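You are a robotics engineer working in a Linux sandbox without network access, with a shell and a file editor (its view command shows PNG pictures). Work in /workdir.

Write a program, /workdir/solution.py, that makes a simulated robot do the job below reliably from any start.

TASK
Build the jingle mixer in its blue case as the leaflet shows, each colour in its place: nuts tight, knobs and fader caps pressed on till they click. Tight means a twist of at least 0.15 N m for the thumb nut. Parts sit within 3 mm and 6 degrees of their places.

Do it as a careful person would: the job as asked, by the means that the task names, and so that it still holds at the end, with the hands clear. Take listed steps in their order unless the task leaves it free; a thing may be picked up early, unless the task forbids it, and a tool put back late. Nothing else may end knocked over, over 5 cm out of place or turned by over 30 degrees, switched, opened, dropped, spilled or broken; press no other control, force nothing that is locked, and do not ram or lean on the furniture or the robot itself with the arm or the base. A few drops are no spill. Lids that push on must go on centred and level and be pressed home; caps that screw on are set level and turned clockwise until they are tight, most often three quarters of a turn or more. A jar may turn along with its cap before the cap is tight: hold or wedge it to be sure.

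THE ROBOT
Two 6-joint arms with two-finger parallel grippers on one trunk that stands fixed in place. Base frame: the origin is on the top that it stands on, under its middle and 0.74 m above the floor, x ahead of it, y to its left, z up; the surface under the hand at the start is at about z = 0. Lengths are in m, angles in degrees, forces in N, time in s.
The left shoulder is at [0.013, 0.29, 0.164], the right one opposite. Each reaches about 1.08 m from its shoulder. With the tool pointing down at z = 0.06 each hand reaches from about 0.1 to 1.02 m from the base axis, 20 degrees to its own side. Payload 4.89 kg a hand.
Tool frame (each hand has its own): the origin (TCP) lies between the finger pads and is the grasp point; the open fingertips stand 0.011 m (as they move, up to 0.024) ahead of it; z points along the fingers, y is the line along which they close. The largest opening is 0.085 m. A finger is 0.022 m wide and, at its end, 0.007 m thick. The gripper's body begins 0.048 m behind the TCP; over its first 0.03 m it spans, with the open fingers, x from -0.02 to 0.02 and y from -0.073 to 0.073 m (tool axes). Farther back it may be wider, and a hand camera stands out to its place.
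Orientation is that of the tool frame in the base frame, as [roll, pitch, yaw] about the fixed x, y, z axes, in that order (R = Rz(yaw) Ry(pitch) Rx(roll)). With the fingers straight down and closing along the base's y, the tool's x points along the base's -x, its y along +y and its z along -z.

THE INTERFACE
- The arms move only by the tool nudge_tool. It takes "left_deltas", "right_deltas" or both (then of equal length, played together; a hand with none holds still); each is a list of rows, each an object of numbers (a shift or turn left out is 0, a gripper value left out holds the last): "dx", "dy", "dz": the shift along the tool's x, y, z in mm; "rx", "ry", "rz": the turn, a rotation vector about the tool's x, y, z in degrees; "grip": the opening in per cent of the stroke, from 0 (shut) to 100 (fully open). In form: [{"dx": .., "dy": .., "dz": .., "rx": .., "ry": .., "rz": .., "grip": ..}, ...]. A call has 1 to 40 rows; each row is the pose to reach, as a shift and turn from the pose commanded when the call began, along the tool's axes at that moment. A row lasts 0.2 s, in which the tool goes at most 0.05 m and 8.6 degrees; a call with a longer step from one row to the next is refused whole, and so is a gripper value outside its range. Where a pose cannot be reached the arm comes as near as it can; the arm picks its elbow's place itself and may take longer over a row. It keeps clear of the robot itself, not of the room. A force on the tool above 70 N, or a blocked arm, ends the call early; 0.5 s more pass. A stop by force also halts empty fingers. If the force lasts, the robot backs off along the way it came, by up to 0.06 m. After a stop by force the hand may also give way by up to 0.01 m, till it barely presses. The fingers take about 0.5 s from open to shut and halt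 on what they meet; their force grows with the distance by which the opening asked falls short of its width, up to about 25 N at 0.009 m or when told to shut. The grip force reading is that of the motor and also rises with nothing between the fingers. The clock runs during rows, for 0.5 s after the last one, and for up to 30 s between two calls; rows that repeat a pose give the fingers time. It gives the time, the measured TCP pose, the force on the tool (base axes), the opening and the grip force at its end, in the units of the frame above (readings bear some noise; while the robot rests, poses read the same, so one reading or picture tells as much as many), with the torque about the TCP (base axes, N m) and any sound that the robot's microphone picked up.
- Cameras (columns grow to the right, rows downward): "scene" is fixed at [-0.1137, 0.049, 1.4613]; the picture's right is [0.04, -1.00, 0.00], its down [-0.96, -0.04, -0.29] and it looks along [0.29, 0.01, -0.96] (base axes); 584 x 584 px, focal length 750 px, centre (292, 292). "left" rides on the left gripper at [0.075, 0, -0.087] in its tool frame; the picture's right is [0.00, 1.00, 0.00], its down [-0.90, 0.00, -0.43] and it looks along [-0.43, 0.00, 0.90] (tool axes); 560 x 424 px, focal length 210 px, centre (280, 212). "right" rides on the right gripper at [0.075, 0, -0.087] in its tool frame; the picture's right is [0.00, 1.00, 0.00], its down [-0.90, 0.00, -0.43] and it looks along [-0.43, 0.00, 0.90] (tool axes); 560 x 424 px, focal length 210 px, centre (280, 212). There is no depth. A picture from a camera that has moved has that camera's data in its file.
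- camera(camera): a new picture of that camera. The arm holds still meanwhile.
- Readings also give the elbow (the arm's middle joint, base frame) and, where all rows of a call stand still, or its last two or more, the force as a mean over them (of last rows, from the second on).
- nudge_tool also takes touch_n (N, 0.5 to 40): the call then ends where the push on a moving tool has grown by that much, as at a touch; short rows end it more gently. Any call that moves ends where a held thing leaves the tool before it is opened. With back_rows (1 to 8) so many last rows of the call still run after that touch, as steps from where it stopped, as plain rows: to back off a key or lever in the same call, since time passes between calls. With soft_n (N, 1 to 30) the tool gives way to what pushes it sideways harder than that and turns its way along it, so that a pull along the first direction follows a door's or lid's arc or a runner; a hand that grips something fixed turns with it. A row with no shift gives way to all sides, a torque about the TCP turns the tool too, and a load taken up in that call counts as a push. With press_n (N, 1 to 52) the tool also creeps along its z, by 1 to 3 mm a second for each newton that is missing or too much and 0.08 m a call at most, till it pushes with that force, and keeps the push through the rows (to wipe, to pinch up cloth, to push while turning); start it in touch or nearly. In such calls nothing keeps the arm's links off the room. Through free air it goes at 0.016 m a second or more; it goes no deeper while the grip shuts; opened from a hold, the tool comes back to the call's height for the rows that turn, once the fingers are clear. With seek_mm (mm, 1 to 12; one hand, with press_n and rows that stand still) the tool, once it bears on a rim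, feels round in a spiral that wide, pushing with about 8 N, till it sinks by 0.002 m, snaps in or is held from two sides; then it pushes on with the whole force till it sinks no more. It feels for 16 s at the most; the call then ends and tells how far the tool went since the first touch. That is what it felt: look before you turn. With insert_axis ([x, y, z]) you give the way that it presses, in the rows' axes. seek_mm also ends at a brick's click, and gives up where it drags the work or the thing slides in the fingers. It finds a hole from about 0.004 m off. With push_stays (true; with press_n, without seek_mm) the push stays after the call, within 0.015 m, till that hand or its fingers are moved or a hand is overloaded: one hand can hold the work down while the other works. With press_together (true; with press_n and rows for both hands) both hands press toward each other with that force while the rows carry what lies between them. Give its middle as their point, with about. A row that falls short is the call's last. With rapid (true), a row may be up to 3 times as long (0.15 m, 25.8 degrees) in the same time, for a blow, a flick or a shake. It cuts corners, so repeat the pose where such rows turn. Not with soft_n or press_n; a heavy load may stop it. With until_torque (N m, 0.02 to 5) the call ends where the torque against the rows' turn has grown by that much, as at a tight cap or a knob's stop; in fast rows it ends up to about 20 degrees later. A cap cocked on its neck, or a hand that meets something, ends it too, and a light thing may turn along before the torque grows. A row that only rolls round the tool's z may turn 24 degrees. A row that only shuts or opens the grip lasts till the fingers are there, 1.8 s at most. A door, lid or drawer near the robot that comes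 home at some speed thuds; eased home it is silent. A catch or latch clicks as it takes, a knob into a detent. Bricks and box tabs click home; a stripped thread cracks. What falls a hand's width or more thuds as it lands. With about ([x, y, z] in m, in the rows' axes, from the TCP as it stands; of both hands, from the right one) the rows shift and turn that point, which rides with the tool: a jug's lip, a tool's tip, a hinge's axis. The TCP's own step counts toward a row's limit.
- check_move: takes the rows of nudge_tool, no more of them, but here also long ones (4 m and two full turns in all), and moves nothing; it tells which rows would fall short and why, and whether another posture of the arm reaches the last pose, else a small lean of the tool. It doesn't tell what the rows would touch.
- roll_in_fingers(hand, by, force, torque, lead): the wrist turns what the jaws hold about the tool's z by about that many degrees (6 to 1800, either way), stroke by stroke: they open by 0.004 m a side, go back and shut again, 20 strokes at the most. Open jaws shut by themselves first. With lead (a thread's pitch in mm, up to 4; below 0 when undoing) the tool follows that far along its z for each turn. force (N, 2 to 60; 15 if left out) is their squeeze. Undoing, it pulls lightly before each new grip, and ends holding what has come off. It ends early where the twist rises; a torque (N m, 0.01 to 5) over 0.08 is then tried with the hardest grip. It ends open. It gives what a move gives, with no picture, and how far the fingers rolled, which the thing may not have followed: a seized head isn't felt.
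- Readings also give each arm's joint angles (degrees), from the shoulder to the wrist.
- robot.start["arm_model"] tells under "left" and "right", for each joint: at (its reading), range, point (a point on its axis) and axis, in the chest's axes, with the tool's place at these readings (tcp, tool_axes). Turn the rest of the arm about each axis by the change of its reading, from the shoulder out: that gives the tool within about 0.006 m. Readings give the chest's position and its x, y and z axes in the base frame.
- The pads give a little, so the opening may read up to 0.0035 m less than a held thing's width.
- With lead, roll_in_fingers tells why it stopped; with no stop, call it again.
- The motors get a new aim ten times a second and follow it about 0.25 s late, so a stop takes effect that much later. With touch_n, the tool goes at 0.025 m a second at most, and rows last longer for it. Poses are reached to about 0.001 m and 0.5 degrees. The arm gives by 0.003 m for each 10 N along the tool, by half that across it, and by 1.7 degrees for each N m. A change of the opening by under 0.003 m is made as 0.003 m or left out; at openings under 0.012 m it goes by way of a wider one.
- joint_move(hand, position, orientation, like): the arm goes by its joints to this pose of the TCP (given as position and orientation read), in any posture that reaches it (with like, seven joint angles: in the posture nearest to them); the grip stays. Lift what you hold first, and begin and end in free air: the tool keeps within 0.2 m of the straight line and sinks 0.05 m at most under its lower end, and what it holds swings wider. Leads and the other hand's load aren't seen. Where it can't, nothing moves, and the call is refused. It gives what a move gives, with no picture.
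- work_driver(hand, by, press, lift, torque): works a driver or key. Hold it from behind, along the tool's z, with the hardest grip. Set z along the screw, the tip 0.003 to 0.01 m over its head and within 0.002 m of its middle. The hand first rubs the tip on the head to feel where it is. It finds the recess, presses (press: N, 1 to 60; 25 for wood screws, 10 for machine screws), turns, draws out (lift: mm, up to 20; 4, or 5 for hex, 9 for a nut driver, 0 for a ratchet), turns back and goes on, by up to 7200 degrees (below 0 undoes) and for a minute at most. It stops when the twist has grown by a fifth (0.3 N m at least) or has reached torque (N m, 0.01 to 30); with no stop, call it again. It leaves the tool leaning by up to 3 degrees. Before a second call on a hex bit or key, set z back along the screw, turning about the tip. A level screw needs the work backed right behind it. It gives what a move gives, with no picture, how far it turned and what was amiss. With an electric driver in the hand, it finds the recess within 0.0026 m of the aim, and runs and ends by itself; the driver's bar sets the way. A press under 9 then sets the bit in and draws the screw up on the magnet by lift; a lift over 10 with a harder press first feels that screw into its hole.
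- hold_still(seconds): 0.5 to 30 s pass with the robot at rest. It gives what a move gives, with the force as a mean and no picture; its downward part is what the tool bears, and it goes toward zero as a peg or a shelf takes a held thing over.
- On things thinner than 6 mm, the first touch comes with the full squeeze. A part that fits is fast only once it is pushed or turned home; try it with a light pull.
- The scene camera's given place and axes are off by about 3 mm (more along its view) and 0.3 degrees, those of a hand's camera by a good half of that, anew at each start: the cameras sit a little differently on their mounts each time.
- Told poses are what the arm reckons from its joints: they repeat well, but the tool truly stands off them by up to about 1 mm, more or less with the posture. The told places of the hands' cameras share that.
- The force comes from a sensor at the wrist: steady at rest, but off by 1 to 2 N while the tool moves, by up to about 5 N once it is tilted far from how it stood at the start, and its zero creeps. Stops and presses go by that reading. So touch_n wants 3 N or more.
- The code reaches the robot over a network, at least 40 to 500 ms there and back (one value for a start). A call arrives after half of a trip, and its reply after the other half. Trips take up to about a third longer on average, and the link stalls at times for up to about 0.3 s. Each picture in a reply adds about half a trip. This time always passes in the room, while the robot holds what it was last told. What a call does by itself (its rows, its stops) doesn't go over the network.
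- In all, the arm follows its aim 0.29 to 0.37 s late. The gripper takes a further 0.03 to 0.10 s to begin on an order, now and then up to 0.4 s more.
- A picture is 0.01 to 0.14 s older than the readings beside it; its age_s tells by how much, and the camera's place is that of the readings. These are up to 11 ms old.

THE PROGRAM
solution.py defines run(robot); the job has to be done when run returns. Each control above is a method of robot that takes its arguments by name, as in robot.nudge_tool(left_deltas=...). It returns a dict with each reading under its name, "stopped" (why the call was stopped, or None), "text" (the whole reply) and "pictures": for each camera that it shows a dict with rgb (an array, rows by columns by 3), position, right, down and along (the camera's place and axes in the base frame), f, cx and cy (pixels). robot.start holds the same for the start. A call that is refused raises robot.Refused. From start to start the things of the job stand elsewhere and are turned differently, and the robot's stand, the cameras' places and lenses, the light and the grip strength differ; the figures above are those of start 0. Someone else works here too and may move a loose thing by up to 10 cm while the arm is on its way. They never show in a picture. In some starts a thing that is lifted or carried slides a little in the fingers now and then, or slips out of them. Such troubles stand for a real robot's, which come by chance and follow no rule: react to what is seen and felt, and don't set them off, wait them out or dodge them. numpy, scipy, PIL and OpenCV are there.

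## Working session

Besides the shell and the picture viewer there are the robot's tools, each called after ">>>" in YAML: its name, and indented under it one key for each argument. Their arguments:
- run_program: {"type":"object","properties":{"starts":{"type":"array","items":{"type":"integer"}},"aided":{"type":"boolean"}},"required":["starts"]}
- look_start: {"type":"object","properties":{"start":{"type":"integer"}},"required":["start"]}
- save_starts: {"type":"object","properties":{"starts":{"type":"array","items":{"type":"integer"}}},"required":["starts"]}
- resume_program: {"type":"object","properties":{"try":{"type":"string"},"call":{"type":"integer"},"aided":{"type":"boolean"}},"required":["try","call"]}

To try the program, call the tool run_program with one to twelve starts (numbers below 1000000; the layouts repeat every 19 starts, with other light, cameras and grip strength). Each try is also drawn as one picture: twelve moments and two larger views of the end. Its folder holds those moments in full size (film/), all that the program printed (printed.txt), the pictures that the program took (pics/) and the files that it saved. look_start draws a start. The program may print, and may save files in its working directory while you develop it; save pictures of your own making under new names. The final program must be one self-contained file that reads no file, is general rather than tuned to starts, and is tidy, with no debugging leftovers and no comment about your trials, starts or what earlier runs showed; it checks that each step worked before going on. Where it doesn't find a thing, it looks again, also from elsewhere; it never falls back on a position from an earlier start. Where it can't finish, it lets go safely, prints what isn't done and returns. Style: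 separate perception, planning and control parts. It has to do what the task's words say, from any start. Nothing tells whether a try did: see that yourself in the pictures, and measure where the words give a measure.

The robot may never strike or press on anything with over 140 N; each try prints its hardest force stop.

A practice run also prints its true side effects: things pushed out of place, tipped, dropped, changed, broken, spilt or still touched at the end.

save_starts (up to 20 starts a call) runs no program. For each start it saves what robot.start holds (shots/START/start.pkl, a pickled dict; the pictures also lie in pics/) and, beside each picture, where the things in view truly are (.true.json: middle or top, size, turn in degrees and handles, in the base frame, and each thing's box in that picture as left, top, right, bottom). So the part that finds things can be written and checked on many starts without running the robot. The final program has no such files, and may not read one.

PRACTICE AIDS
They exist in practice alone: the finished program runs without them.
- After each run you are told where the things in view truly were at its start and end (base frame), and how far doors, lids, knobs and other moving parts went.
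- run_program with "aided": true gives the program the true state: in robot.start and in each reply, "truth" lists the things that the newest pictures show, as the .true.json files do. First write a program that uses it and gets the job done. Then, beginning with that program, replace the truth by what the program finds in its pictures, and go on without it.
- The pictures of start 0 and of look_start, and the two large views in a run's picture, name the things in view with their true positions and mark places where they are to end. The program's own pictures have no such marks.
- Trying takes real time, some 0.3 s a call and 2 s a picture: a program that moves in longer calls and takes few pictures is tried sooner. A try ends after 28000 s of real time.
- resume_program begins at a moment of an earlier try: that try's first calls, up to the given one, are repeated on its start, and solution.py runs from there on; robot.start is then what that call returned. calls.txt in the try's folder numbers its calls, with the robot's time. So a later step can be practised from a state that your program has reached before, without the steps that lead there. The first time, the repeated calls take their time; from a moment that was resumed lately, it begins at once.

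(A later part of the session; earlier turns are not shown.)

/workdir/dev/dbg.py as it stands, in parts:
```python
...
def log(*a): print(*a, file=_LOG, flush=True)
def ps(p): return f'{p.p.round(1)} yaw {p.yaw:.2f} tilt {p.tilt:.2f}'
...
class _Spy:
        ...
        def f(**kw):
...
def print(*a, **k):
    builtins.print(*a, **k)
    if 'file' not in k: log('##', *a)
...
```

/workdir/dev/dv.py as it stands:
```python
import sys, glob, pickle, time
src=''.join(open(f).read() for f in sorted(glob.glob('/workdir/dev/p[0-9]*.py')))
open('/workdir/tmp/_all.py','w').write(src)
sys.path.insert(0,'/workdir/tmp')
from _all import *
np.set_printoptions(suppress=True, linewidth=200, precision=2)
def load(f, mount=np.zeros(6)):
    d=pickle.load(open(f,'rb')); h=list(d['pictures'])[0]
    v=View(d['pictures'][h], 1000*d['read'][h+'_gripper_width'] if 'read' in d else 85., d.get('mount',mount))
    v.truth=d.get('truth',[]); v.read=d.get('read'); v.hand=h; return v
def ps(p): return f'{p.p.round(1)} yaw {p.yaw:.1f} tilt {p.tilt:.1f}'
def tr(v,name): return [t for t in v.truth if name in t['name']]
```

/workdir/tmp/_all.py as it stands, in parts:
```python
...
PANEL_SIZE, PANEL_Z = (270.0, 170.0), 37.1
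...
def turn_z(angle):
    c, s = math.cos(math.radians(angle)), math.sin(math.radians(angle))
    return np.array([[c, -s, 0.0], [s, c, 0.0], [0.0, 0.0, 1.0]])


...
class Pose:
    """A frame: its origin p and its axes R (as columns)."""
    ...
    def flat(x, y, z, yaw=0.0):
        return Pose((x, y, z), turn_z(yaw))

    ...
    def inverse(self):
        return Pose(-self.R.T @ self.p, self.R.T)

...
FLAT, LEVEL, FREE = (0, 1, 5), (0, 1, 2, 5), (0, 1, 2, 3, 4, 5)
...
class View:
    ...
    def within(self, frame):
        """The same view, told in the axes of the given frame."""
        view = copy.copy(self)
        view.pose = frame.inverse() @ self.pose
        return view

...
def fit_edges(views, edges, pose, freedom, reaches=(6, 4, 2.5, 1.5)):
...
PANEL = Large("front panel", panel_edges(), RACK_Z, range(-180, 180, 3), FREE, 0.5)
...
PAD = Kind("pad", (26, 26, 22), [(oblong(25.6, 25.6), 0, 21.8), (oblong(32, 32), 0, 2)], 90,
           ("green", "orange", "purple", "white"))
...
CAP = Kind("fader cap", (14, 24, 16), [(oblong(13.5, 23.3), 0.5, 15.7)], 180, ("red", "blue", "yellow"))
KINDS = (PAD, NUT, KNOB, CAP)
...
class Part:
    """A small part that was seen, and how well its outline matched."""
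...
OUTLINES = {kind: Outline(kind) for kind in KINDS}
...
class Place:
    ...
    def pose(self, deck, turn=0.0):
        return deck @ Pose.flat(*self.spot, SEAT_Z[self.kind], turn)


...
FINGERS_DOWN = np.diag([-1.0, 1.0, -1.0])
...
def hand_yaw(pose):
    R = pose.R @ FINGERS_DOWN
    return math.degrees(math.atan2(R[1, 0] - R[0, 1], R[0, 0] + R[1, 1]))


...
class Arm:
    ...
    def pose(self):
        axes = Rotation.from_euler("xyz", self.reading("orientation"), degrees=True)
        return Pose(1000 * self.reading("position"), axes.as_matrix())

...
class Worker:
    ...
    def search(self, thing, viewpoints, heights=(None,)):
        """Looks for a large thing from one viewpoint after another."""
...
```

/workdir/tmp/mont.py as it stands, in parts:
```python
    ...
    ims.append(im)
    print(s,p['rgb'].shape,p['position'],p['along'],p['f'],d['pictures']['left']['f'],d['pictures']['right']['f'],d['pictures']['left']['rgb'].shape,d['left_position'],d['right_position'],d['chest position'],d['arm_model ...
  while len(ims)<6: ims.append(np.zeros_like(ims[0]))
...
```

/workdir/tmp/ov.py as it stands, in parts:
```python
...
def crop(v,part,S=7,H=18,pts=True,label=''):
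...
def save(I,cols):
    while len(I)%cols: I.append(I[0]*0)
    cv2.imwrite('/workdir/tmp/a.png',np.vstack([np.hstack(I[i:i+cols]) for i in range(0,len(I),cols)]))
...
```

```bash
cd /workdir; cat > tmp/t13.py <<'E'
from ov import *
import re
run=sys.argv[1]
L=open(f'{run}/log.txt').read().split('\n'); I=[]
for i,l in enumerate(L):
    if '> held_pose' in l:
        n=int(L[i-1].split()[0]); v=load(f'{run}/v{n:03d}.pkl'); r=v.read
        H=Pose(1000*np.array(r['right_position']),Rotation.from_euler('xyz',r['right_orientation'],degrees=True).as_matrix())
        kind=next(k for k in KINDS if f"'{k.name}'" in l); p=np.array(eval(re.search(r'array\((\[.*?\])',l).group(1)))
        R=(turn_z(0 if kind is not CAP else 90)@FINGERS_DOWN).T
        w=v.within(H); part=Part(kind,'red',Pose(p,R)); f=fit_edges([w],OUTLINES[kind],part.pose,(0,),(4,2.5,2))
        I.append(crop(w,replace(part,pose=f.pose),3,36,label=f'{n} {f.pose.p[0]-p[0]:.1f} {f.share:.2f}'))
        if kind is not PAD:
            T=tr(v,'panel'); P=Pose.flat(270,110,PANEL_Z,-90)
            a=fit_edges([v],PANEL.edges,P,FLAT,(5,3,2,1.5)); b=fit_edges([v],PANEL.edges,a.pose,FREE,(3,2,1.5)); u=a.pose.inverse()(H.p)*(1,1,0)
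            print(n,round(hand_yaw(H)),ps(a.pose),round(a.share,2),'|',ps(b.pose),round(b.share,2),(b.pose(u)-a.pose(u)).round(1))
save(I,7)
E
python3 tmp/t13.py runs/027_start0
```

```text
201 105 [269.9 110.4  37.1] yaw -90.3 tilt 0.0 0.68 | [269.6 110.6  36.8] yaw -90.3 tilt 0.4 0.68 [-0.2  0.2 -0.7]
236 -45 [270.5 110.1  37.1] yaw -90.1 tilt 0.0 0.75 | [270.5 110.2  37.1] yaw -90.1 tilt 0.1 0.76 [0.  0.  0.2]
270 45 [269.9 110.3  37.1] yaw -90.1 tilt 0.0 0.56 | [270.2 110.3  36.6] yaw -90.0 tilt 0.3 0.62 [ 0.2  0.1 -0.5]
335 -105 [270.3 109.9  37.1] yaw -90.1 tilt 0.0 0.62 | [270.2 109.9  37.3] yaw -90.1 tilt 0.3 0.62 [-0.  -0.1 -0.5]
371 60 [270.1 110.8  37.1] yaw -90.1 tilt 0.0 0.65 | [270.2 110.9  36.8] yaw -90.0 tilt 0.0 0.69 [-0.1  0.2 -0.3]
387 45 [270.1 110.6  37.1] yaw -90.1 tilt 0.0 0.76 | [270.1 110.7  36.9] yaw -90.0 tilt 0.2 0.76 [-0.   0.1 -0.3]
402 45 [270.4 110.5  37.1] yaw -90.1 tilt 0.0 0.77 | [270.4 110.6  36.9] yaw -90.0 tilt 0.2 0.76 [-0.   0.1 -0.3]
417 90 [269.8 110.7  37.1] yaw -90.1 tilt 0.0 0.66 | [269.8 110.6  36.8] yaw -90.0 tilt 0.1 0.66 [-0.  -0.  -0.4]
432 45 [270.3 110.5  37.1] yaw -90.1 tilt 0.0 0.71 | [270.3 110.6  36.9] yaw -90.0 tilt 0.1 0.7 [-0.   0.1 -0.2]
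458 45 [270.3 110.5  37.1] yaw -90.0 tilt 0.0 0.7 | [270.2 110.6  36.8] yaw -90.0 tilt 0.1 0.71 [-0.   0.1 -0.3]
485 180 [269.8 110.2  37.1] yaw -90.0 tilt 0.0 0.49 | [269.7 110.   36.7] yaw -90.1 tilt 0.4 0.51 [-0.  -0.2  0.2]
500 180 [269.8 110.1  37.1] yaw -90.1 tilt 0.0 0.45 | [269.8 110.   37. ] yaw -90.1 tilt 0.1 0.48 [-0.  -0.1 -0.1]
518 -180 [270.  109.9  37.1] yaw -90.0 tilt 0.0 0.47 | [270.  109.8  36.9] yaw -90.0 tilt 0.1 0.49 [-0.  -0.  -0.2]
540 0 [269.6 110.4  37.1] yaw -89.9 tilt 0.0 0.44 | [269.6 110.4  35.8] yaw -90.1 tilt 0.8 0.38 [ 0.   0.1 -0.6]
```

```bash
cd /workdir; wc -l dev/*.py; cat dev/mk.sh; cat dev/p1_common.py dev/p2a_views.py
```

```text
   46 dev/ba.py
   27 dev/cam.py
   67 dev/dbg.py
   12 dev/dv.py
   41 dev/lib0.py
   47 dev/lib1.py
  122 dev/p1_common.py
  361 dev/p2a_views.py
  258 dev/p2b_parts.py
   76 dev/p2c_bench.py
   76 dev/p3a_reach.py
  232 dev/p3b_plans.py
  117 dev/p4a_control.py
  387 dev/p4b_skills.py
   95 dev/p5_job.py
   13 dev/vw.py
 1977 total
#!/bin/sh
cd /workdir; cat dev/p[0-9]*.py dev/dbg.py "$@" > solution.py
"""Builds the jingle mixer in its blue case, as the leaflet beside it shows.

The file has five parts: measures, perception, planning, control and the job itself.
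Lengths are in mm and angles in degrees. The case, the board and the panel share one set of
axes: u along the long side, v away from the FRONT wall, z up.
"""
import copy
import itertools
import math
from dataclasses import dataclass, replace

import cv2
import numpy as np
from scipy import fft
from scipy.ndimage import map_coordinates
from scipy.optimize import least_squares, linear_sum_assignment
from scipy.spatial.transform import Rotation

# ======================================================================================
# Measures and geometry
# ======================================================================================

UP = np.array([0.0, 0.0, 1.0])

CASE_SIZE, RIM_Z = (270.0, 170.0), 33.8
BOARD_SIZE, BOARD_Z = (259.0, 159.0), 22.4
PANEL_SIZE, PANEL_Z = (270.0, 170.0), 37.1
RACK_Z = 18.5
STUDS, STUD_Z = [(-117.0, -67.0), (117.0, 67.0), (-117.0, 67.0), (117.0, -67.0)], 46.0
COLUMNS = (-80.0, -42.0, -4.0)
SHAFTS, SHAFT_Z = [(u, v) for v in (50.0, 10.0) for u in COLUMNS], 50.5
LEVERS, LEVER_Z = [(u, -52.0) for u in COLUMNS], 47.0
SLOT_V = -38.0
FRAMES = [(40.0, -4.0), (82.0, -4.0), (40.0, -46.0), (82.0, -46.0)]
METER = (55.0, 50.0)
HANDLE_U, HANDLE_SIZE = 119.0, (9.0, 50.0, 22.0)
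TRAY_SIZE, TRAY_RIM_Z, TRAY_FLOOR_Z = (270.0, 250.0), 12.0, 4.0
LEAFLET_SIZE, PLAN_MIDDLE, PLAN_SCALE = (420.0, 300.0), (134.3, 45.6, 0.0), 0.4013


def rotation(vector):
    return Rotation.from_rotvec(np.asarray(vector, float), degrees=True).as_matrix()


def rotation_vector(matrix):
    return Rotation.from_matrix(matrix).as_rotvec(degrees=True)


def turn_z(angle):
    c, s = math.cos(math.radians(angle)), math.sin(math.radians(angle))
    return np.array([[c, -s, 0.0], [s, c, 0.0], [0.0, 0.0, 1.0]])


def wrap(angle, period=360.0):
    return (angle + period / 2) % period - period / 2


def norm(vector):
    return np.linalg.norm(vector, axis=-1)


def unit(vector):
    return vector / np.maximum(norm(vector), 1e-9)[..., None]


class Pose:
    """A frame: its origin p and its axes R (as columns)."""

    def __init__(self, p, R=None):
        self.p = np.array(p, float)
        self.R = np.eye(3) if R is None else np.array(R, float)

    @staticmethod
    def flat(x, y, z, yaw=0.0):
        return Pose((x, y, z), turn_z(yaw))

    def __matmul__(self, other):
        return Pose(self.p + self.R @ other.p, self.R @ other.R)

    def __call__(self, points):
        return np.asarray(points, float) @ self.R.T + self.p

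    def inverse(self):
        return Pose(-self.R.T @ self.p, self.R.T)

    def shifted(self, shift):
        return Pose(self.p + shift, self.R)

    def raised(self, height):
        return self.shifted(height * UP)

    def at_height(self, z):
        return self.raised(z - self.p[2])

    def nudged(self, step):
        """Shifted by step[:3] and turned about its origin by step[3:], both in the outer axes."""
        return Pose(self.p + step[:3], rotation(step[3:]) @ self.R)

    def levelled(self):
        return Pose.flat(*self.p, self.yaw)

    def distance(self, other):
        return norm(self.p - other.p)

    def angle(self, other):
        return norm(rotation_vector(self.R.T @ other.R))

    @property
    def yaw(self):
        return math.degrees(math.atan2(self.R[1, 0], self.R[0, 0]))

    @property
    def tilt(self):
        return math.degrees(math.acos(np.clip(self.R[2, 2], -1, 1)))


class Setback(Exception):
    """A step did not go as planned."""


LEAFLET_LEAN = Pose((0, 0, 0), rotation((60, 0, 0)))

# ======================================================================================
# Perception: pictures and edge fitting
# ======================================================================================

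# The lower edge of the gripper in its own camera's picture (one half, as columns from the side
# and rows from the bottom), at three openings.
GRIPPER_OUTLINES = {
    0.0: [(72, 0), (190, 130), (215, 144), (245, 146), (255, 152), (262, 183), (269, 193),
          (280, 193), (280, 165), (280, 115), (280, 72), (280, 72)],
    42.0: [(23, 0), (135, 130), (160, 141), (190, 143), (205, 150), (222, 182), (231, 191),
           (244, 191), (247, 165), (238, 115), (230, 72), (280, 72)],
    85.0: [(-12, 0), (70, 108), (95, 117), (125, 122), (150, 135), (172, 168), (188, 181),
           (204, 181), (208, 155), (186, 95), (190, 72), (280, 72)],
}
LUMA = np.array([0.3, 0.59, 0.11])
FLAT, LEVEL, FREE = (0, 1, 5), (0, 1, 2, 5), (0, 1, 2, 3, 4, 5)


def gripper_mask(shape, opening):
    """The pixels that the gripper covers, with a margin."""
    openings = sorted(GRIPPER_OUTLINES)
    outlines = np.array([GRIPPER_OUTLINES[o] for o in openings], float)
    outline = np.apply_along_axis(lambda values: np.interp(opening, openings, values), 0, outlines)
    mask = np.zeros(shape, np.uint8)
    cv2.fillPoly(mask, [np.vstack([outline, [(280, 0)]]).round().astype(np.int32)], 1)
    mask = cv2.dilate(mask | mask[:, ::-1], cv2.getStructuringElement(cv2.MORPH_ELLIPSE, (9, 9)))
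    return mask[::-1] > 0


class View:
    """A picture from a hand's camera. mount is the correction of that camera's told place."""

    def __init__(self, picture, opening, mount):
        self.rgb = np.asarray(picture["rgb"], np.float32)
        axes = np.array([picture["right"], picture["down"], picture["along"]], float).T
        self.told = Pose(1000 * np.array(picture["position"]), Rotation.from_matrix(axes).as_matrix())
        self.focal = picture["f"]
        self.middle = np.array([picture["cx"], picture["cy"]]) - 0.5
        self.free = ~gripper_mask(self.rgb.shape[:2], opening)
        self.free[:3] = self.free[-3:] = self.free[:, :3] = self.free[:, -3:] = False
        self.pose = self.told
        self.remount(mount)

    def remount(self, mount):
        self.pose = self.told @ Pose(mount[:3], rotation(mount[3:]))

    def within(self, frame):
        """The same view, told in the axes of the given frame."""
        view = copy.copy(self)
        view.pose = frame.inverse() @ self.pose
        return view

    def project(self, points):
        local = (np.asarray(points, float) - self.pose.p) @ self.pose.R
        return self.middle + self.focal * local[..., :2] / np.maximum(local[..., 2:], 1.0)

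    def rays(self, pixels):
        flat = (np.asarray(pixels, float) - self.middle) / self.focal
        return np.concatenate([flat, np.ones_like(flat[..., :1])], -1) @ self.pose.R.T

    def at_height(self, pixels, z):
        rays = self.rays(pixels)
        return self.pose.p + rays * (z - self.pose.p[2]) / np.minimum(rays[..., 2:], -1e-3)

    def shows(self, pixels):
        rows, columns = self.free.shape
        index = np.round(pixels).astype(int)
        return self.free[index[..., 1].clip(0, rows - 1), index[..., 0].clip(0, columns - 1)]

    def colours(self, pixels):
        pixels = np.asarray(pixels, float)
        where = [pixels[..., 1], pixels[..., 0]]
        return np.stack([map_coordinates(self.rgb[..., k], where, order=1, mode="nearest")
                         for k in range(3)], -1)

    def resample(self, points):
        """The picture at a grid of points in space, and which of them it shows."""
        pixels = self.project(points).astype(np.float32)
        return cv2.remap(self.rgb, pixels, None, cv2.INTER_LINEAR), self.shows(pixels)


def plane_grid(pose, half_x, half_y, pitch):
    """Points in the xy plane of a frame: x grows with the column and y with the row."""
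    x, y = np.meshgrid(np.arange(-half_x, half_x, pitch), np.arange(-half_y, half_y, pitch))
    return pose(np.stack([x, y, 0 * x], -1))


class Edges:
    """Samples of a thing's edges. Along `across`, the mix of colour channels `channel` falls.

    `side` is 1 for an edge that is clean only when seen over the surface behind it, -1 for one that
    is clean only from the front, and 0 for any. Blur makes a small bright or dark shape look larger or
    smaller all round; `swell` is how many pixels of that are put up with."""
    swell = 0.0

    def __init__(self, points, along, across, channel, side=0):
        self.points, self.along, self.across = (np.array(a, float) for a in (points, along, across))
        self.channel = np.broadcast_to(np.array(channel, float), self.points.shape)
        self.side = np.broadcast_to(side, len(self.points))

    def seen_from(self, eye):
        return self.side * ((self.points - eye) * self.across).sum(1) >= 0

    def profiles(self, colours, samples):
        return (colours * self.channel[samples, None]).sum(2)

    @staticmethod
    def join(groups):
        names = ("points", "along", "across", "channel", "side")
        return Edges(*(np.concatenate([getattr(group, name) for group in groups]) for name in names))

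    @staticmethod
    def rectangle(centre, size, z, channel, side=0, pitch=4.0):
        points, across = [], []
        for axis, sign in itertools.product((0, 1), (-1, 1)):
            reach = size[1 - axis] / 2 - 2
            for offset in np.linspace(-reach, reach, max(2, round(size[1 - axis] / pitch))):
                point = np.array([*centre, z], float)
                point[axis] += sign * size[axis] / 2
                point[1 - axis] += offset
                points.append(point)
                across.append(sign * np.eye(3)[axis])
        return Edges(points, np.cross(UP, across), across, channel, side)

    @staticmethod
    def circle(centre, radius, z, channel, side=0, count=12):
        angles = np.arange(count) * 2 * np.pi / count
        across = np.stack([np.cos(angles), np.sin(angles), 0 * angles], 1)
        return Edges(np.array([*centre, z]) + radius * across, np.cross(UP, across), across, channel, side)


@dataclass
class Matches:
    """Edge samples that were found in one view: where, and across which direction."""
    view: View
    points: np.ndarray
    pixels: np.ndarray
    normals: np.ndarray
    expected: int
    swell: float

    def errors(self, pose):
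        errors = ((self.view.project(pose(self.points)) - self.pixels) * self.normals).sum(1)
        return errors - np.clip(errors.clip(-1.5, 1.5).sum() / (len(errors) + 2), -self.swell, self.swell)


def steepest(steps, offsets):
    """For each row of steps: the offset of its peak, the peak, and whether it is a true peak."""
    k = steps.argmax(1).clip(1, steps.shape[1] - 2)
    before, peak, after = (steps[np.arange(len(k)), k + i] for i in (-1, 0, 1))
    fraction = 0.5 * (before - after) / np.minimum(before - 2 * peak + after, -1e-9)
    where = offsets[k] + (offsets[1] - offsets[0]) * fraction.clip(-1, 1)
    return where, peak, (peak >= before) & (peak >= after)


def match_edges(view, edges, pose, reach, least_step=7.0):
    """Looks for each edge sample within `reach` pixels of where the pose puts it."""
    points, along, across = pose(edges.points), edges.along @ pose.R.T, edges.across @ pose.R.T
    pixels = view.project(points)
    tangents = unit(view.project(points + 0.1 * along) - pixels)
    normals = tangents[:, ::-1] * (1, -1)
    normals *= np.sign(((view.project(points + 0.1 * across) - pixels) * normals).sum(1))[:, None]
    usable = view.shows(pixels) & edges.seen_from(pose.inverse()(view.pose.p))
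    pixels, normals = pixels[usable], normals[usable]
    offsets = np.arange(-reach - 1.5, reach + 1.6, 0.5)
    profile = edges.profiles(view.colours(pixels[:, None] + offsets[:, None] * normals[:, None]), usable)
    where, step, is_peak = steepest(profile[:, :-4] - profile[:, 4:], offsets[2:-2])
    pixels = pixels + where[:, None] * normals
    found = is_peak & (step > least_step) & view.shows(pixels)
    return Matches(view, edges.points[usable][found], pixels[found], normals[found], usable.sum(), edges.swell)


@dataclass
class Fit:
    """A fitted pose, the share of the edges in view that bear it out, and their number."""
    pose: Pose
    share: float
    count: int


def solve_pose(matches, pose, freedom, scale):
    def moved(values):
        step = np.zeros(6)
        step[list(freedom)] = values
        return pose.nudged(step)

    def errors(values):
        trial = moved(values)
        return np.concatenate([m.errors(trial) for m in matches] + [0.02 * values])

    return moved(least_squares(errors, np.zeros(len(freedom)), loss="cauchy", f_scale=scale, max_nfev=12).x)


def fit_edges(views, edges, pose, freedom, reaches=(6, 4, 2.5, 1.5)):
    matches = []
    for reach in reaches:
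        matches = [match_edges(view, edges, pose, reach) for view in views]
        pose = solve_pose(matches, pose, freedom, reach / 4)
    count = int(sum((abs(m.errors(pose)) < 0.7).sum() for m in matches))
    return Fit(pose, count / max(sum(m.expected for m in matches), 1), count)


def search_edges(view, edges, plane, yaws, pitch=2.5, half=400.0):
    """For each yaw, the best score and pose of an edge model whose first edge lies in the plane."""
    grid = plane_grid(plane, half, half, pitch)
    image, shown = view.resample(grid)
    channel, height = edges.channel[0], edges.points[0, 2]
    plain = cv2.GaussianBlur(image @ channel.astype(np.float32), (0, 0), 0.8)
    slope = cv2.Sobel(plain, -1, 1, 0, scale=-0.125) + 1j * cv2.Sobel(plain, -1, 0, 1, scale=-0.125)
    slope *= cv2.erode(shown.astype(np.uint8), np.ones((5, 5))) / (abs(slope) + 4)
    frequency = fft.fftfreq(len(slope)).astype(np.float32) ** 2
    spectrum = fft.fft2(slope) * np.exp(-28 * (frequency + frequency[:, None]))
    level = abs(edges.points[:, 2] - height) < 4
    signs = np.sign(edges.channel[level] @ channel)
    peaks = []
    for yaw in yaws:
        cells = np.round(edges.points[level] @ turn_z(yaw).T / pitch).astype(int)
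        across = edges.across[level] @ turn_z(yaw).T
        template = np.zeros(slope.shape, np.complex64)
        np.add.at(template, (cells[:, 1], cells[:, 0]), signs * (across[:, 0] + 1j * across[:, 1]))
        score = fft.ifft2(spectrum * np.conj(fft.fft2(template))).real
        peak = np.unravel_index(score.argmax(), score.shape)
        peaks.append((score[peak], Pose(grid[peak], plane.R) @ Pose.flat(0, 0, -height, yaw)))
    return peaks


def distinct_best(peaks, wanted):
    poses = []
    for _, pose in sorted(peaks, key=lambda peak: -peak[0]):
        if len(poses) < wanted and all(pose.distance(p) > 15 or pose.angle(p) > 10 for p in poses):
            poses.append(pose)
    return poses


def calibrate_mount(views, edges, pose):
    """The camera's true place on its hand, from views of one thing from several sides."""
    spread = np.array([1.5, 1.5, 2.5, 0.2, 0.2, 0.2])
    mount = np.zeros(6)
    for reach in (7, 4, 2, 1.5):
        matches = [match_edges(view, edges, pose, reach) for view in views]

        def errors(values):
            for view in views:
                view.remount(values[:6])
            misses = np.concatenate([m.errors(pose.nudged(values[6:])) for m in matches])
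            return np.r_[misses / (1 + (4 * misses / reach) ** 2) ** 0.25, values[:6] / spread]

        values = least_squares(errors, np.r_[mount, np.zeros(6)]).x
        errors(values)
        mount, pose = values[:6], pose.nudged(values[6:])
    return mount


# ======================================================================================
# Perception: the large things
# ======================================================================================

def case_edges():
    """The origin lies on the table, under the case's middle."""
    blue = (-1, 0, 1)
    return Edges.join([Edges.rectangle((0, 0), CASE_SIZE, RIM_Z, blue, side=1),
                       Edges.rectangle((0, 0), CASE_SIZE, 0, blue, side=-1, pitch=12)])


def board_edges():
    """The origin lies in the middle of the board's upper face."""
    green = np.array([-1.0, 1.0, 0.0])
    return Edges.join(
        [Edges.rectangle((0, 0), BOARD_SIZE, 0, green, pitch=6)]
        + [Edges.circle(stud, 3.5, 0, -green) for stud in STUDS]
        + [Edges.rectangle(frame, (33.4, 33.4), 3.5, green, side=-1) for frame in FRAMES]
        + [Edges.rectangle(frame, (33.4, 33.4), 0, green, side=1) for frame in FRAMES]
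        + [Edges.rectangle((u, SLOT_V), (12, 52), 9, (1, 0, 0), side=1) for u in COLUMNS])


def panel_edges():
    """The origin lies in the middle of the plate's upper face."""
    pale = np.array([0.0, 0.3, 0.7])
    return Edges.join(
        [Edges.rectangle((0, 0), PANEL_SIZE, 0, pale, pitch=6)]
        + [Edges.circle(stud, 3.5, 0, -pale, count=8) for stud in STUDS]
        + [Edges.circle(shaft, 4.2, 0, -pale, count=8) for shaft in SHAFTS]
        + [Edges.rectangle((u, SLOT_V), (6.4, 43.4), 0, -pale) for u in COLUMNS]
        + [Edges.rectangle(frame, (29.5, 29.5), 0, -pale) for frame in FRAMES]
        + [Edges.rectangle(METER, (48.5, 22.5), 0, -pale)]
        + [Edges.rectangle((u, 0), HANDLE_SIZE[:2], HANDLE_SIZE[2], -pale, side=1) for u in (-HANDLE_U, HANDLE_U)])


def tray_edges():
    """The tray of small parts. The origin lies on the table, under its middle."""
    return Edges.rectangle((0, 0), TRAY_SIZE, TRAY_RIM_Z, (-1, 0, 1), pitch=3)


def leaflet_edges():
    """The sheet and its plan. The origin is the middle of the lower edge, and y runs up the sheet."""
    pale = np.array([0.0, 0.0, 1.0])
    plan = Edges.join(
        [Edges.rectangle((0, 0), PANEL_SIZE, 0, -pale, pitch=10), Edges.rectangle(METER, (48.5, 22.5), 0, -pale)]
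        + [Edges.circle(stud, 12.5, 0, -pale) for stud in STUDS]
        + [Edges.circle(shaft, 10, 0, -pale) for shaft in SHAFTS]
        + [Edges.rectangle((u, 0), HANDLE_SIZE[:2], 0, -pale) for u in (-HANDLE_U, HANDLE_U)])
    plan.points = on_plan(plan.points)
    return Edges.join([Edges.rectangle((0, LEAFLET_SIZE[1] / 2), LEAFLET_SIZE, 0, pale, pitch=8), plan])


def on_plan(points):
    """Where the leaflet's FROM ABOVE plan draws these points of the panel."""
    return np.asarray(points, float) * PLAN_SCALE + PLAN_MIDDLE


@dataclass
class Large:
    """A large thing: its edges, the height at which to search for it and how it may lie."""
    name: str
    edges: Edges
    search_z: float
    yaws: range
    freedom: tuple
    least_share: float

    def track(self, view, pose, freedom=None):
        """Its pose near a known one, or None."""
        fit = fit_edges([view], self.edges, pose, freedom or self.freedom)
        return fit.pose if self.trusts(fit) else None

    def refine(self, view, pose):
        """Its pose where it is known to lie flat and is partly hidden, or None."""
        fit = fit_edges([view], self.edges, pose, FLAT, (5, 3, 2, 1.5))
        return fit.pose if fit.share > 0.33 and fit.count > 45 and fit.pose.distance(pose) < 5 else None

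    def find(self, view, z=None):
        """Its pose anywhere in the view, or None."""
        planes = self.planes(view, z or self.search_z)
        peaks = [peak for plane in planes for peak in search_edges(view, self.edges, plane, self.yaws)]
        fits = [fit_edges([view], self.edges, guess, self.freedom, (7, 5, 4, 2.5, 1.5))
                for guess in distinct_best(peaks, 4)]
        best = max(filter(self.trusts, fits), key=lambda fit: fit.count, default=None)
        return best and best.pose

    def planes(self, view, z):
        return [Pose(view.at_height(view.middle - (0, 60), z))]

    def trusts(self, fit):
        return fit.share > self.least_share and fit.count > 90


class Leaning(Large):
    """A sheet that stands on the table and leans back from the robot."""

    def planes(self, view, z):
        return [Pose.flat(view.pose.p[0] + ahead, view.pose.p[1], z, yaw) @ LEAFLET_LEAN
                for ahead in range(100, 380, 14) for yaw in range(-110, -69, 10)]


CASE = Large("case", case_edges(), RIM_Z, range(-180, 0, 2), LEVEL, 0.6)
BOARD = Large("circuit board", board_edges(), RACK_Z, range(-180, 180, 3), FREE, 0.55)
PANEL = Large("front panel", panel_edges(), RACK_Z, range(-180, 180, 3), FREE, 0.5)
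TRAY = Large("tray", tray_edges(), TRAY_RIM_Z, range(-180, 0, 2), LEVEL, 0.55)
LEAFLET = Leaning("leaflet", leaflet_edges(), 5.0, range(1), LEVEL, 0.55)
```

```bash
cd /workdir; cat dev/p2b_parts.py dev/p2c_bench.py
```

```text
# ======================================================================================
# Perception: the small parts
# ======================================================================================

PAINT = {"red": (200, 55, 52), "orange": (230, 125, 48), "ochre": (170, 130, 45), "yellow": (225, 190, 55),
         "green": (62, 130, 68), "blue": (62, 100, 180), "purple": (100, 62, 138), "white": (225, 225, 222)}
WARM = ("orange", "ochre", "yellow")
HUES = {("red",): (-18, 13), WARM: (13, 75), ("green",): (95, 160), ("blue",): (205, 240), ("purple",): (250, 295)}


def oblong(width, length):
    return np.array([(1, 1), (-1, 1), (-1, -1), (1, -1)]) * (width / 2, length / 2)


def disc(radius, corners=24):
    angles = np.arange(corners) * 2 * np.pi / corners
    return radius * np.stack([np.cos(angles), np.sin(angles)], 1)


@dataclass(eq=False)
class Kind:
    """A kind of small part, as prisms (outline, foot, top) round the middle of its foot.

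    It looks the same after a turn by `symmetry`, or after any turn if that is 0."""
    name: str
    size: tuple
    prisms: list
    symmetry: float
    colours: tuple

    @property
    def height(self):
        return self.size[2]

    @property
    def corners(self):
        return [np.array([(*corner, z) for corner in outline for z in (foot, top)])
                for outline, foot, top in self.prisms]


PAD = Kind("pad", (26, 26, 22), [(oblong(25.6, 25.6), 0, 21.8), (oblong(32, 32), 0, 2)], 90,
           ("green", "orange", "purple", "white"))
NUT = Kind("thumb nut", (24.5, 24.5, 14), [(disc(12.3), 5, 14)], 0, ("ochre",))
KNOB = Kind("knob", (20, 20, 19), [(disc(9.8), 0.5, 18.7)], 0, ("red", "blue", "yellow"))
CAP = Kind("fader cap", (14, 24, 16), [(oblong(13.5, 23.3), 0.5, 15.7)], 180, ("red", "blue", "yellow"))
KINDS = (PAD, NUT, KNOB, CAP)


@dataclass(eq=False)
class Part:
    """A small part that was seen, and how well its outline matched."""
    kind: Kind
    colour: str
    pose: Pose
    quality: float = 1.0

    @property
    def middle(self):
        return self.pose((0, 0, self.kind.height / 2))


def tint(colours):
    """Colours freed of their brightness."""
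    return unit(np.asarray(colours, float) + 8)


class Outline(Edges):
    """The silhouette of a part: where its own tint ends."""
    swell = 1.1

    def __init__(self, kind):
        self.kind = kind
        samples = []
        for index, (outline, foot, top) in enumerate(kind.prisms):
            corners = np.c_[outline, np.zeros(len(outline))]
            sides = np.roll(corners, -1, 0) - corners
            walls = unit(np.cross(sides, UP))
            for corner, side, wall, before in zip(corners, sides, walls, np.roll(walls, 1, 0)):
                for start, span, face in ((top, side, UP), (foot, side, -UP), (foot, (top - foot) * UP, before)):
                    count = round(norm(span) / 2.6)
                    samples += [(corner + start * UP + (k + 1) / (count + 1) * span, unit(span), wall, face, index)
                                for k in range(count)]
        points, along, self.wall, self.face, self.prism = map(np.array, zip(*samples))
        super().__init__(points, along, self.wall + self.face, LUMA)

    def seen_from(self, eye):
        sight = eye - self.points
        seen = ((sight * self.wall).sum(1) > 0) != ((sight * self.face).sum(1) > 0)
        if len(self.kind.prisms) > 1:
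            for index, corners in enumerate(self.kind.corners):
                bounds = (np.array([corners.min(0), corners.max(0)])[:, None] - self.points) / (sight + 1e-9)
                seen &= (self.prism == index) | (bounds.min(0).max(1) > bounds.max(0).min(1))
        return seen

    def profiles(self, colours, samples):
        tints = tint(colours)
        return -255 * norm(tints - (np.median(tints[:, 0], 0) if len(tints) else 0))


def white_top_edges():
    """A white pad has the tray's tint, but its top is brighter than its sides and than what is behind it."""
    edges = Edges.rectangle((0, 0), (25.5, 25.5), PAD.height - 0.3, (0.2, 0.3, 0.5), pitch=2.6)
    edges.swell = 1.2
    return edges


OUTLINES = {kind: Outline(kind) for kind in KINDS}
WHITE_TOP = white_top_edges()


def hue_saturation_value(colours):
    hsv = cv2.cvtColor(np.float32(colours).reshape(-1, 1, 3) / 255, cv2.COLOR_RGB2HSV).reshape(np.shape(colours))
    return (hsv[..., 0] + 40) % 360 - 40, hsv[..., 1], hsv[..., 2]


def colour_blobs(view):
    """Patches of the parts' colours: the colours that each may be, and its outline."""
    hue, saturation, value = hue_saturation_value(cv2.GaussianBlur(view.rgb, (0, 0), 0.7))
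    lit = view.free & (value > 0.13)
    wood = lit & (hue > 25) & (hue < 55) & (saturation > 0.2) & (saturation < 0.5)
    wood_hue, wood_saturation = np.median([hue[wood], saturation[wood]], 1) if wood.sum() > 3000 else (38, 0.35)
    not_wood = (saturation - wood_saturation) / 0.2 + (abs(hue - wood_hue) / 13) ** 2 > 1
    for colours, (low, high) in HUES.items():
        mask = lit & not_wood & (hue >= low) & (hue < high) & (saturation > 0.3)
        mask = cv2.morphologyEx(mask.astype(np.uint8), cv2.MORPH_OPEN, np.ones((3, 3)))
        mask = cv2.morphologyEx(mask, cv2.MORPH_CLOSE, np.ones((3, 3)))
        for contour in cv2.findContours(mask, cv2.RETR_EXTERNAL, cv2.CHAIN_APPROX_NONE)[0]:
            if 30 < cv2.contourArea(contour) < 12000:
                yield colours, contour[:, 0]


def silhouette(view, kind, pose):
    return cv2.convexHull(view.project(pose(np.vstack(kind.corners))).astype(np.float32))


def centroid(polygon):
    moments = cv2.moments(polygon)
    return np.array([moments["m10"], moments["m01"]]) / max(moments["m00"], 1e-9)


def overlay(view, kind, pose, hull):
    """Slides the pose till the part's silhouette lies on the hull; gives the overlap and that pose."""
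    z = pose((0, 0, kind.height / 2))[2]
    pose = pose.shifted(view.at_height(centroid(hull), z) - view.at_height(centroid(silhouette(view, kind, pose)), z))
    shape = silhouette(view, kind, pose)
    shared = cv2.intersectConvexConvex(shape, hull)[0]
    return shared / (cv2.contourArea(shape) + cv2.contourArea(hull) - shared), pose


def ring(radius, z, count=8):
    return np.c_[disc(radius, count), np.full(count, z)]


def has_hole(view, part):
    """Whether the middle of the part's top is darker than all that lies round it."""
    inner, outer = (view.colours(view.project(part.pose(ring(radius, part.kind.height, 24)))).max(-1)
                    for radius in (1.2, 5.3))
    return np.median(inner) < 0.85 * outer.min()


def has_colour(view, part):
    top = view.colours(view.project(part.pose(ring(5, part.kind.height))))
    hue, saturation, value = hue_saturation_value(np.median(top, 0))
    if part.colour == "white":
        return saturation < 0.22 and value > 0.45
    low, high = next(span for colours, span in HUES.items() if part.colour in colours)
    return low <= hue < high and saturation > 0.3


def fit_part(view, kind, colour, pose, freedom=FLAT, reaches=(3, 2, 1.5)):
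    freedom = tuple(axis for axis in freedom if axis != 5 or kind.symmetry)
    models = [OUTLINES[kind]] + [WHITE_TOP] * (colour == "white")
    fit = max((fit_edges([view], edges, pose, freedom, reaches) for edges in models), key=lambda fit: fit.share)
    part = Part(kind, colour, fit.pose, fit.share * min(fit.count / 14, 1))
    if not has_colour(view, part) or has_hole(view, part) != (kind is NUT):
        part.quality *= 0.6
    return part


def coloured_parts(view, support):
    """Upright coloured parts. support(point) is the height on which a part stands there, or None."""
    for colours, contour in colour_blobs(view):
        hull = cv2.convexHull((contour[:, None] + oblong(0.8, 0.8)).reshape(-1, 2).astype(np.float32))
        foot = support(view.at_height(centroid(hull), 12))
        if foot is None:
            continue
        guesses = []
        for kind in KINDS:
            for colour in set(colours) & set(kind.colours):
                x, y, _ = view.at_height(centroid(hull), foot + kind.height / 2)
                overlap, pose = max((overlay(view, kind, Pose.flat(x, y, foot, yaw), hull)
                                     for yaw in np.arange(0, kind.symmetry or 1, 10)), key=lambda pair: pair[0])
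                if overlap > 0.55:
                    part = fit_part(view, kind, colour, pose)
                    part.quality *= min(overlap + 0.15, 1)
                    guesses.append(part)
        if guesses:
            yield max(guesses, key=lambda part: part.quality)


def white_pads(view, support, pitch=1.6):
    """Colourless squares of a pad's size that are brighter than what lies on each of their sides."""
    guesses = []
    half = round(PAD.size[0] / 2 / pitch)
    for yaw in range(0, 90, 15):
        grid = plane_grid(Pose.flat(*view.at_height(view.middle - (0, 70), PAD.height + 2), yaw), 256, 256, pitch)
        image, shown = view.resample(grid)
        pale = cv2.GaussianBlur(image[..., 2], (0, 0), 1.0)
        sides = []
        for axis, window in enumerate(((13, 3), (3, 13))):
            slope = np.gradient(pale, axis=axis)
            slope = cv2.blur(shown * slope / (abs(slope) + 2), window)
            sides += [np.roll(sign * slope, sign * half, axis) for sign in (-1, 1)]
        score = (np.min(sides, 0) + np.mean(sides, 0)) * (hue_saturation_value(image)[1] < 0.22)
        peaks = (score == cv2.dilate(score, np.ones((15, 15)))) & (score > 0.5)
        guesses += [(value, Pose.flat(*spot, yaw)) for value, spot in zip(score[peaks], grid[peaks])
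                    if support(spot) is not None]
    for guess in distinct_best(guesses, 3):
        foot = support(guess.p)
        x, y, _ = view.at_height(view.project(guess.p), foot + PAD.height)
        yield fit_part(view, PAD, "white", Pose.flat(x, y, foot, guess.yaw))


def spot_parts(view, support, least_quality=0.66):
    found = [*coloured_parts(view, support), *sorted(white_pads(view, support), key=lambda part: part.quality)[-1:]]
    return [part for part in found if part.quality > least_quality]


def held_pose(view, hand, part):
    """Where a held part is in the hand's axes, or None if it has slid from where it was gripped."""
    fit = fit_edges([view.within(hand)], OUTLINES[part.kind], part.pose, (0,), (4, 2.5, 2))
    return fit.pose if fit.share > 0.6 and fit.pose.distance(part.pose) < 1.5 else None


def colour_costs(colours, names):
    return norm(tint(colours)[:, None] - tint([PAINT[name] for name in names]))


def read_plan(view, leaflet):
    """The colours that the leaflet's plan gives to the frames, shafts and levers, or None."""
    def colour_at(place):
        pixels = view.project(leaflet(on_plan(ring(4, 0) * (0.7, 1.3, 1) + (*place, 0))))
        return np.median(view.colours(pixels), 0) if view.shows(pixels).all() else np.zeros(3)

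    grey = np.mean([colour_at(place) for place in ((18, 28), (61, -72), (97, 30), (-100, -35))], 0)
    plan = {}
    for kind, places in ((PAD, FRAMES), (KNOB, SHAFTS), (CAP, LEVERS)):
        names = kind.colours * (len(places) // len(kind.colours))
        costs = colour_costs([colour_at(place) * (170, 168, 158) / (grey + 1) for place in places], names)
        rows, columns = linear_sum_assignment(costs)
        regret = costs[:, columns] - costs[rows, columns][:, None]
        if any(names[columns[i]] != names[columns[j]] and regret[i, j] + regret[j, i] < 0.1
               for i, j in itertools.combinations(rows, 2)):
            return None
        plan[kind] = [names[column] for column in columns]
    return plan


# ======================================================================================
# Perception: what is known of the bench
# ======================================================================================

SEAT_Z = {PAD: BOARD_Z, NUT: PANEL_Z + 0.2, KNOB: PANEL_Z + 1, CAP: PANEL_Z + 1}
ENTRY_Z = {PAD: BOARD_Z + 3.5, NUT: STUD_Z, KNOB: SHAFT_Z, CAP: LEVER_Z}


@dataclass(eq=False)
class Place:
    """Where a small part belongs."""
    kind: Kind
    colour: str
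    spot: tuple
    filled: bool = False

    def pose(self, deck, turn=0.0):
        return deck @ Pose.flat(*self.spot, SEAT_Z[self.kind], turn)


class Bench:
    """The poses of the things, as the right hand's camera last saw them.

    `top` is the uppermost of case, board and panel so far, and `deck` its frame, set down on the table."""

    def __init__(self):
        self.top = CASE
        self.deck = self.tray = self.leaflet = None
        self.places, self.loose = [], []

    def support(self, point):
        """The height on which a part would stand there, or None where none can."""
        def over(frame, size):
            return frame is not None and (abs(frame.inverse()(point)[:2]) < np.divide(size, 2)).all()

        if over(self.leaflet.levelled() @ Pose.flat(0, 300, 0), (LEAFLET_SIZE[0], 600)):
            return None
        if over(self.deck, CASE_SIZE):
            return PANEL_Z if self.top is PANEL else BOARD_Z
        return TRAY_FLOOR_Z if over(self.tray, TRAY_SIZE) else 0.0

    def fitted(self):
        return [Part(place.kind, place.colour, place.pose(self.deck)) for place in self.places if place.filled]

    def note_parts(self, view, reach=400.0):
        """Brings the list of loose parts up to date. Returns those that this view shows."""
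        def gone(part):
            if any(norm(part.middle - other.middle) < 14 for other in seen):
                return True
            in_view = view.shows(silhouette(view, part.kind, part.pose)).all()
            return in_view and part.pose.distance(view.pose) < 0.7 * reach and not has_colour(view, part)

        seen = [part for part in spot_parts(view, self.support) if part.pose.distance(view.pose) < reach
                and all(norm((part.middle - other.middle)[:2]) > 18 for other in self.fitted())]
        self.loose = seen + [part for part in self.loose if not gone(part)]
        return seen

    def forget(self, part):
        self.loose = [other for other in self.loose if other is not part]

    def stock(self, kind, colour):
        return [part for part in self.loose if (part.kind, part.colour) == (kind, colour)]

    def note_deck(self, view):
        """Measures the uppermost plate anew. Tells whether it is still about where it was."""
        pose = self.top.refine(view, self.deck.raised(PANEL_Z if self.top is PANEL else BOARD_Z))
        if pose:
            self.deck = pose.at_height(0)
        return pose is not None

    def shows_filled(self, view, place):
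        seat = place.pose(self.deck)
        part = fit_part(view, place.kind, place.colour, seat)
        return part.quality > 0.5 and part.pose.distance(seat) < 2.5 and part.pose.angle(seat) < 5
```

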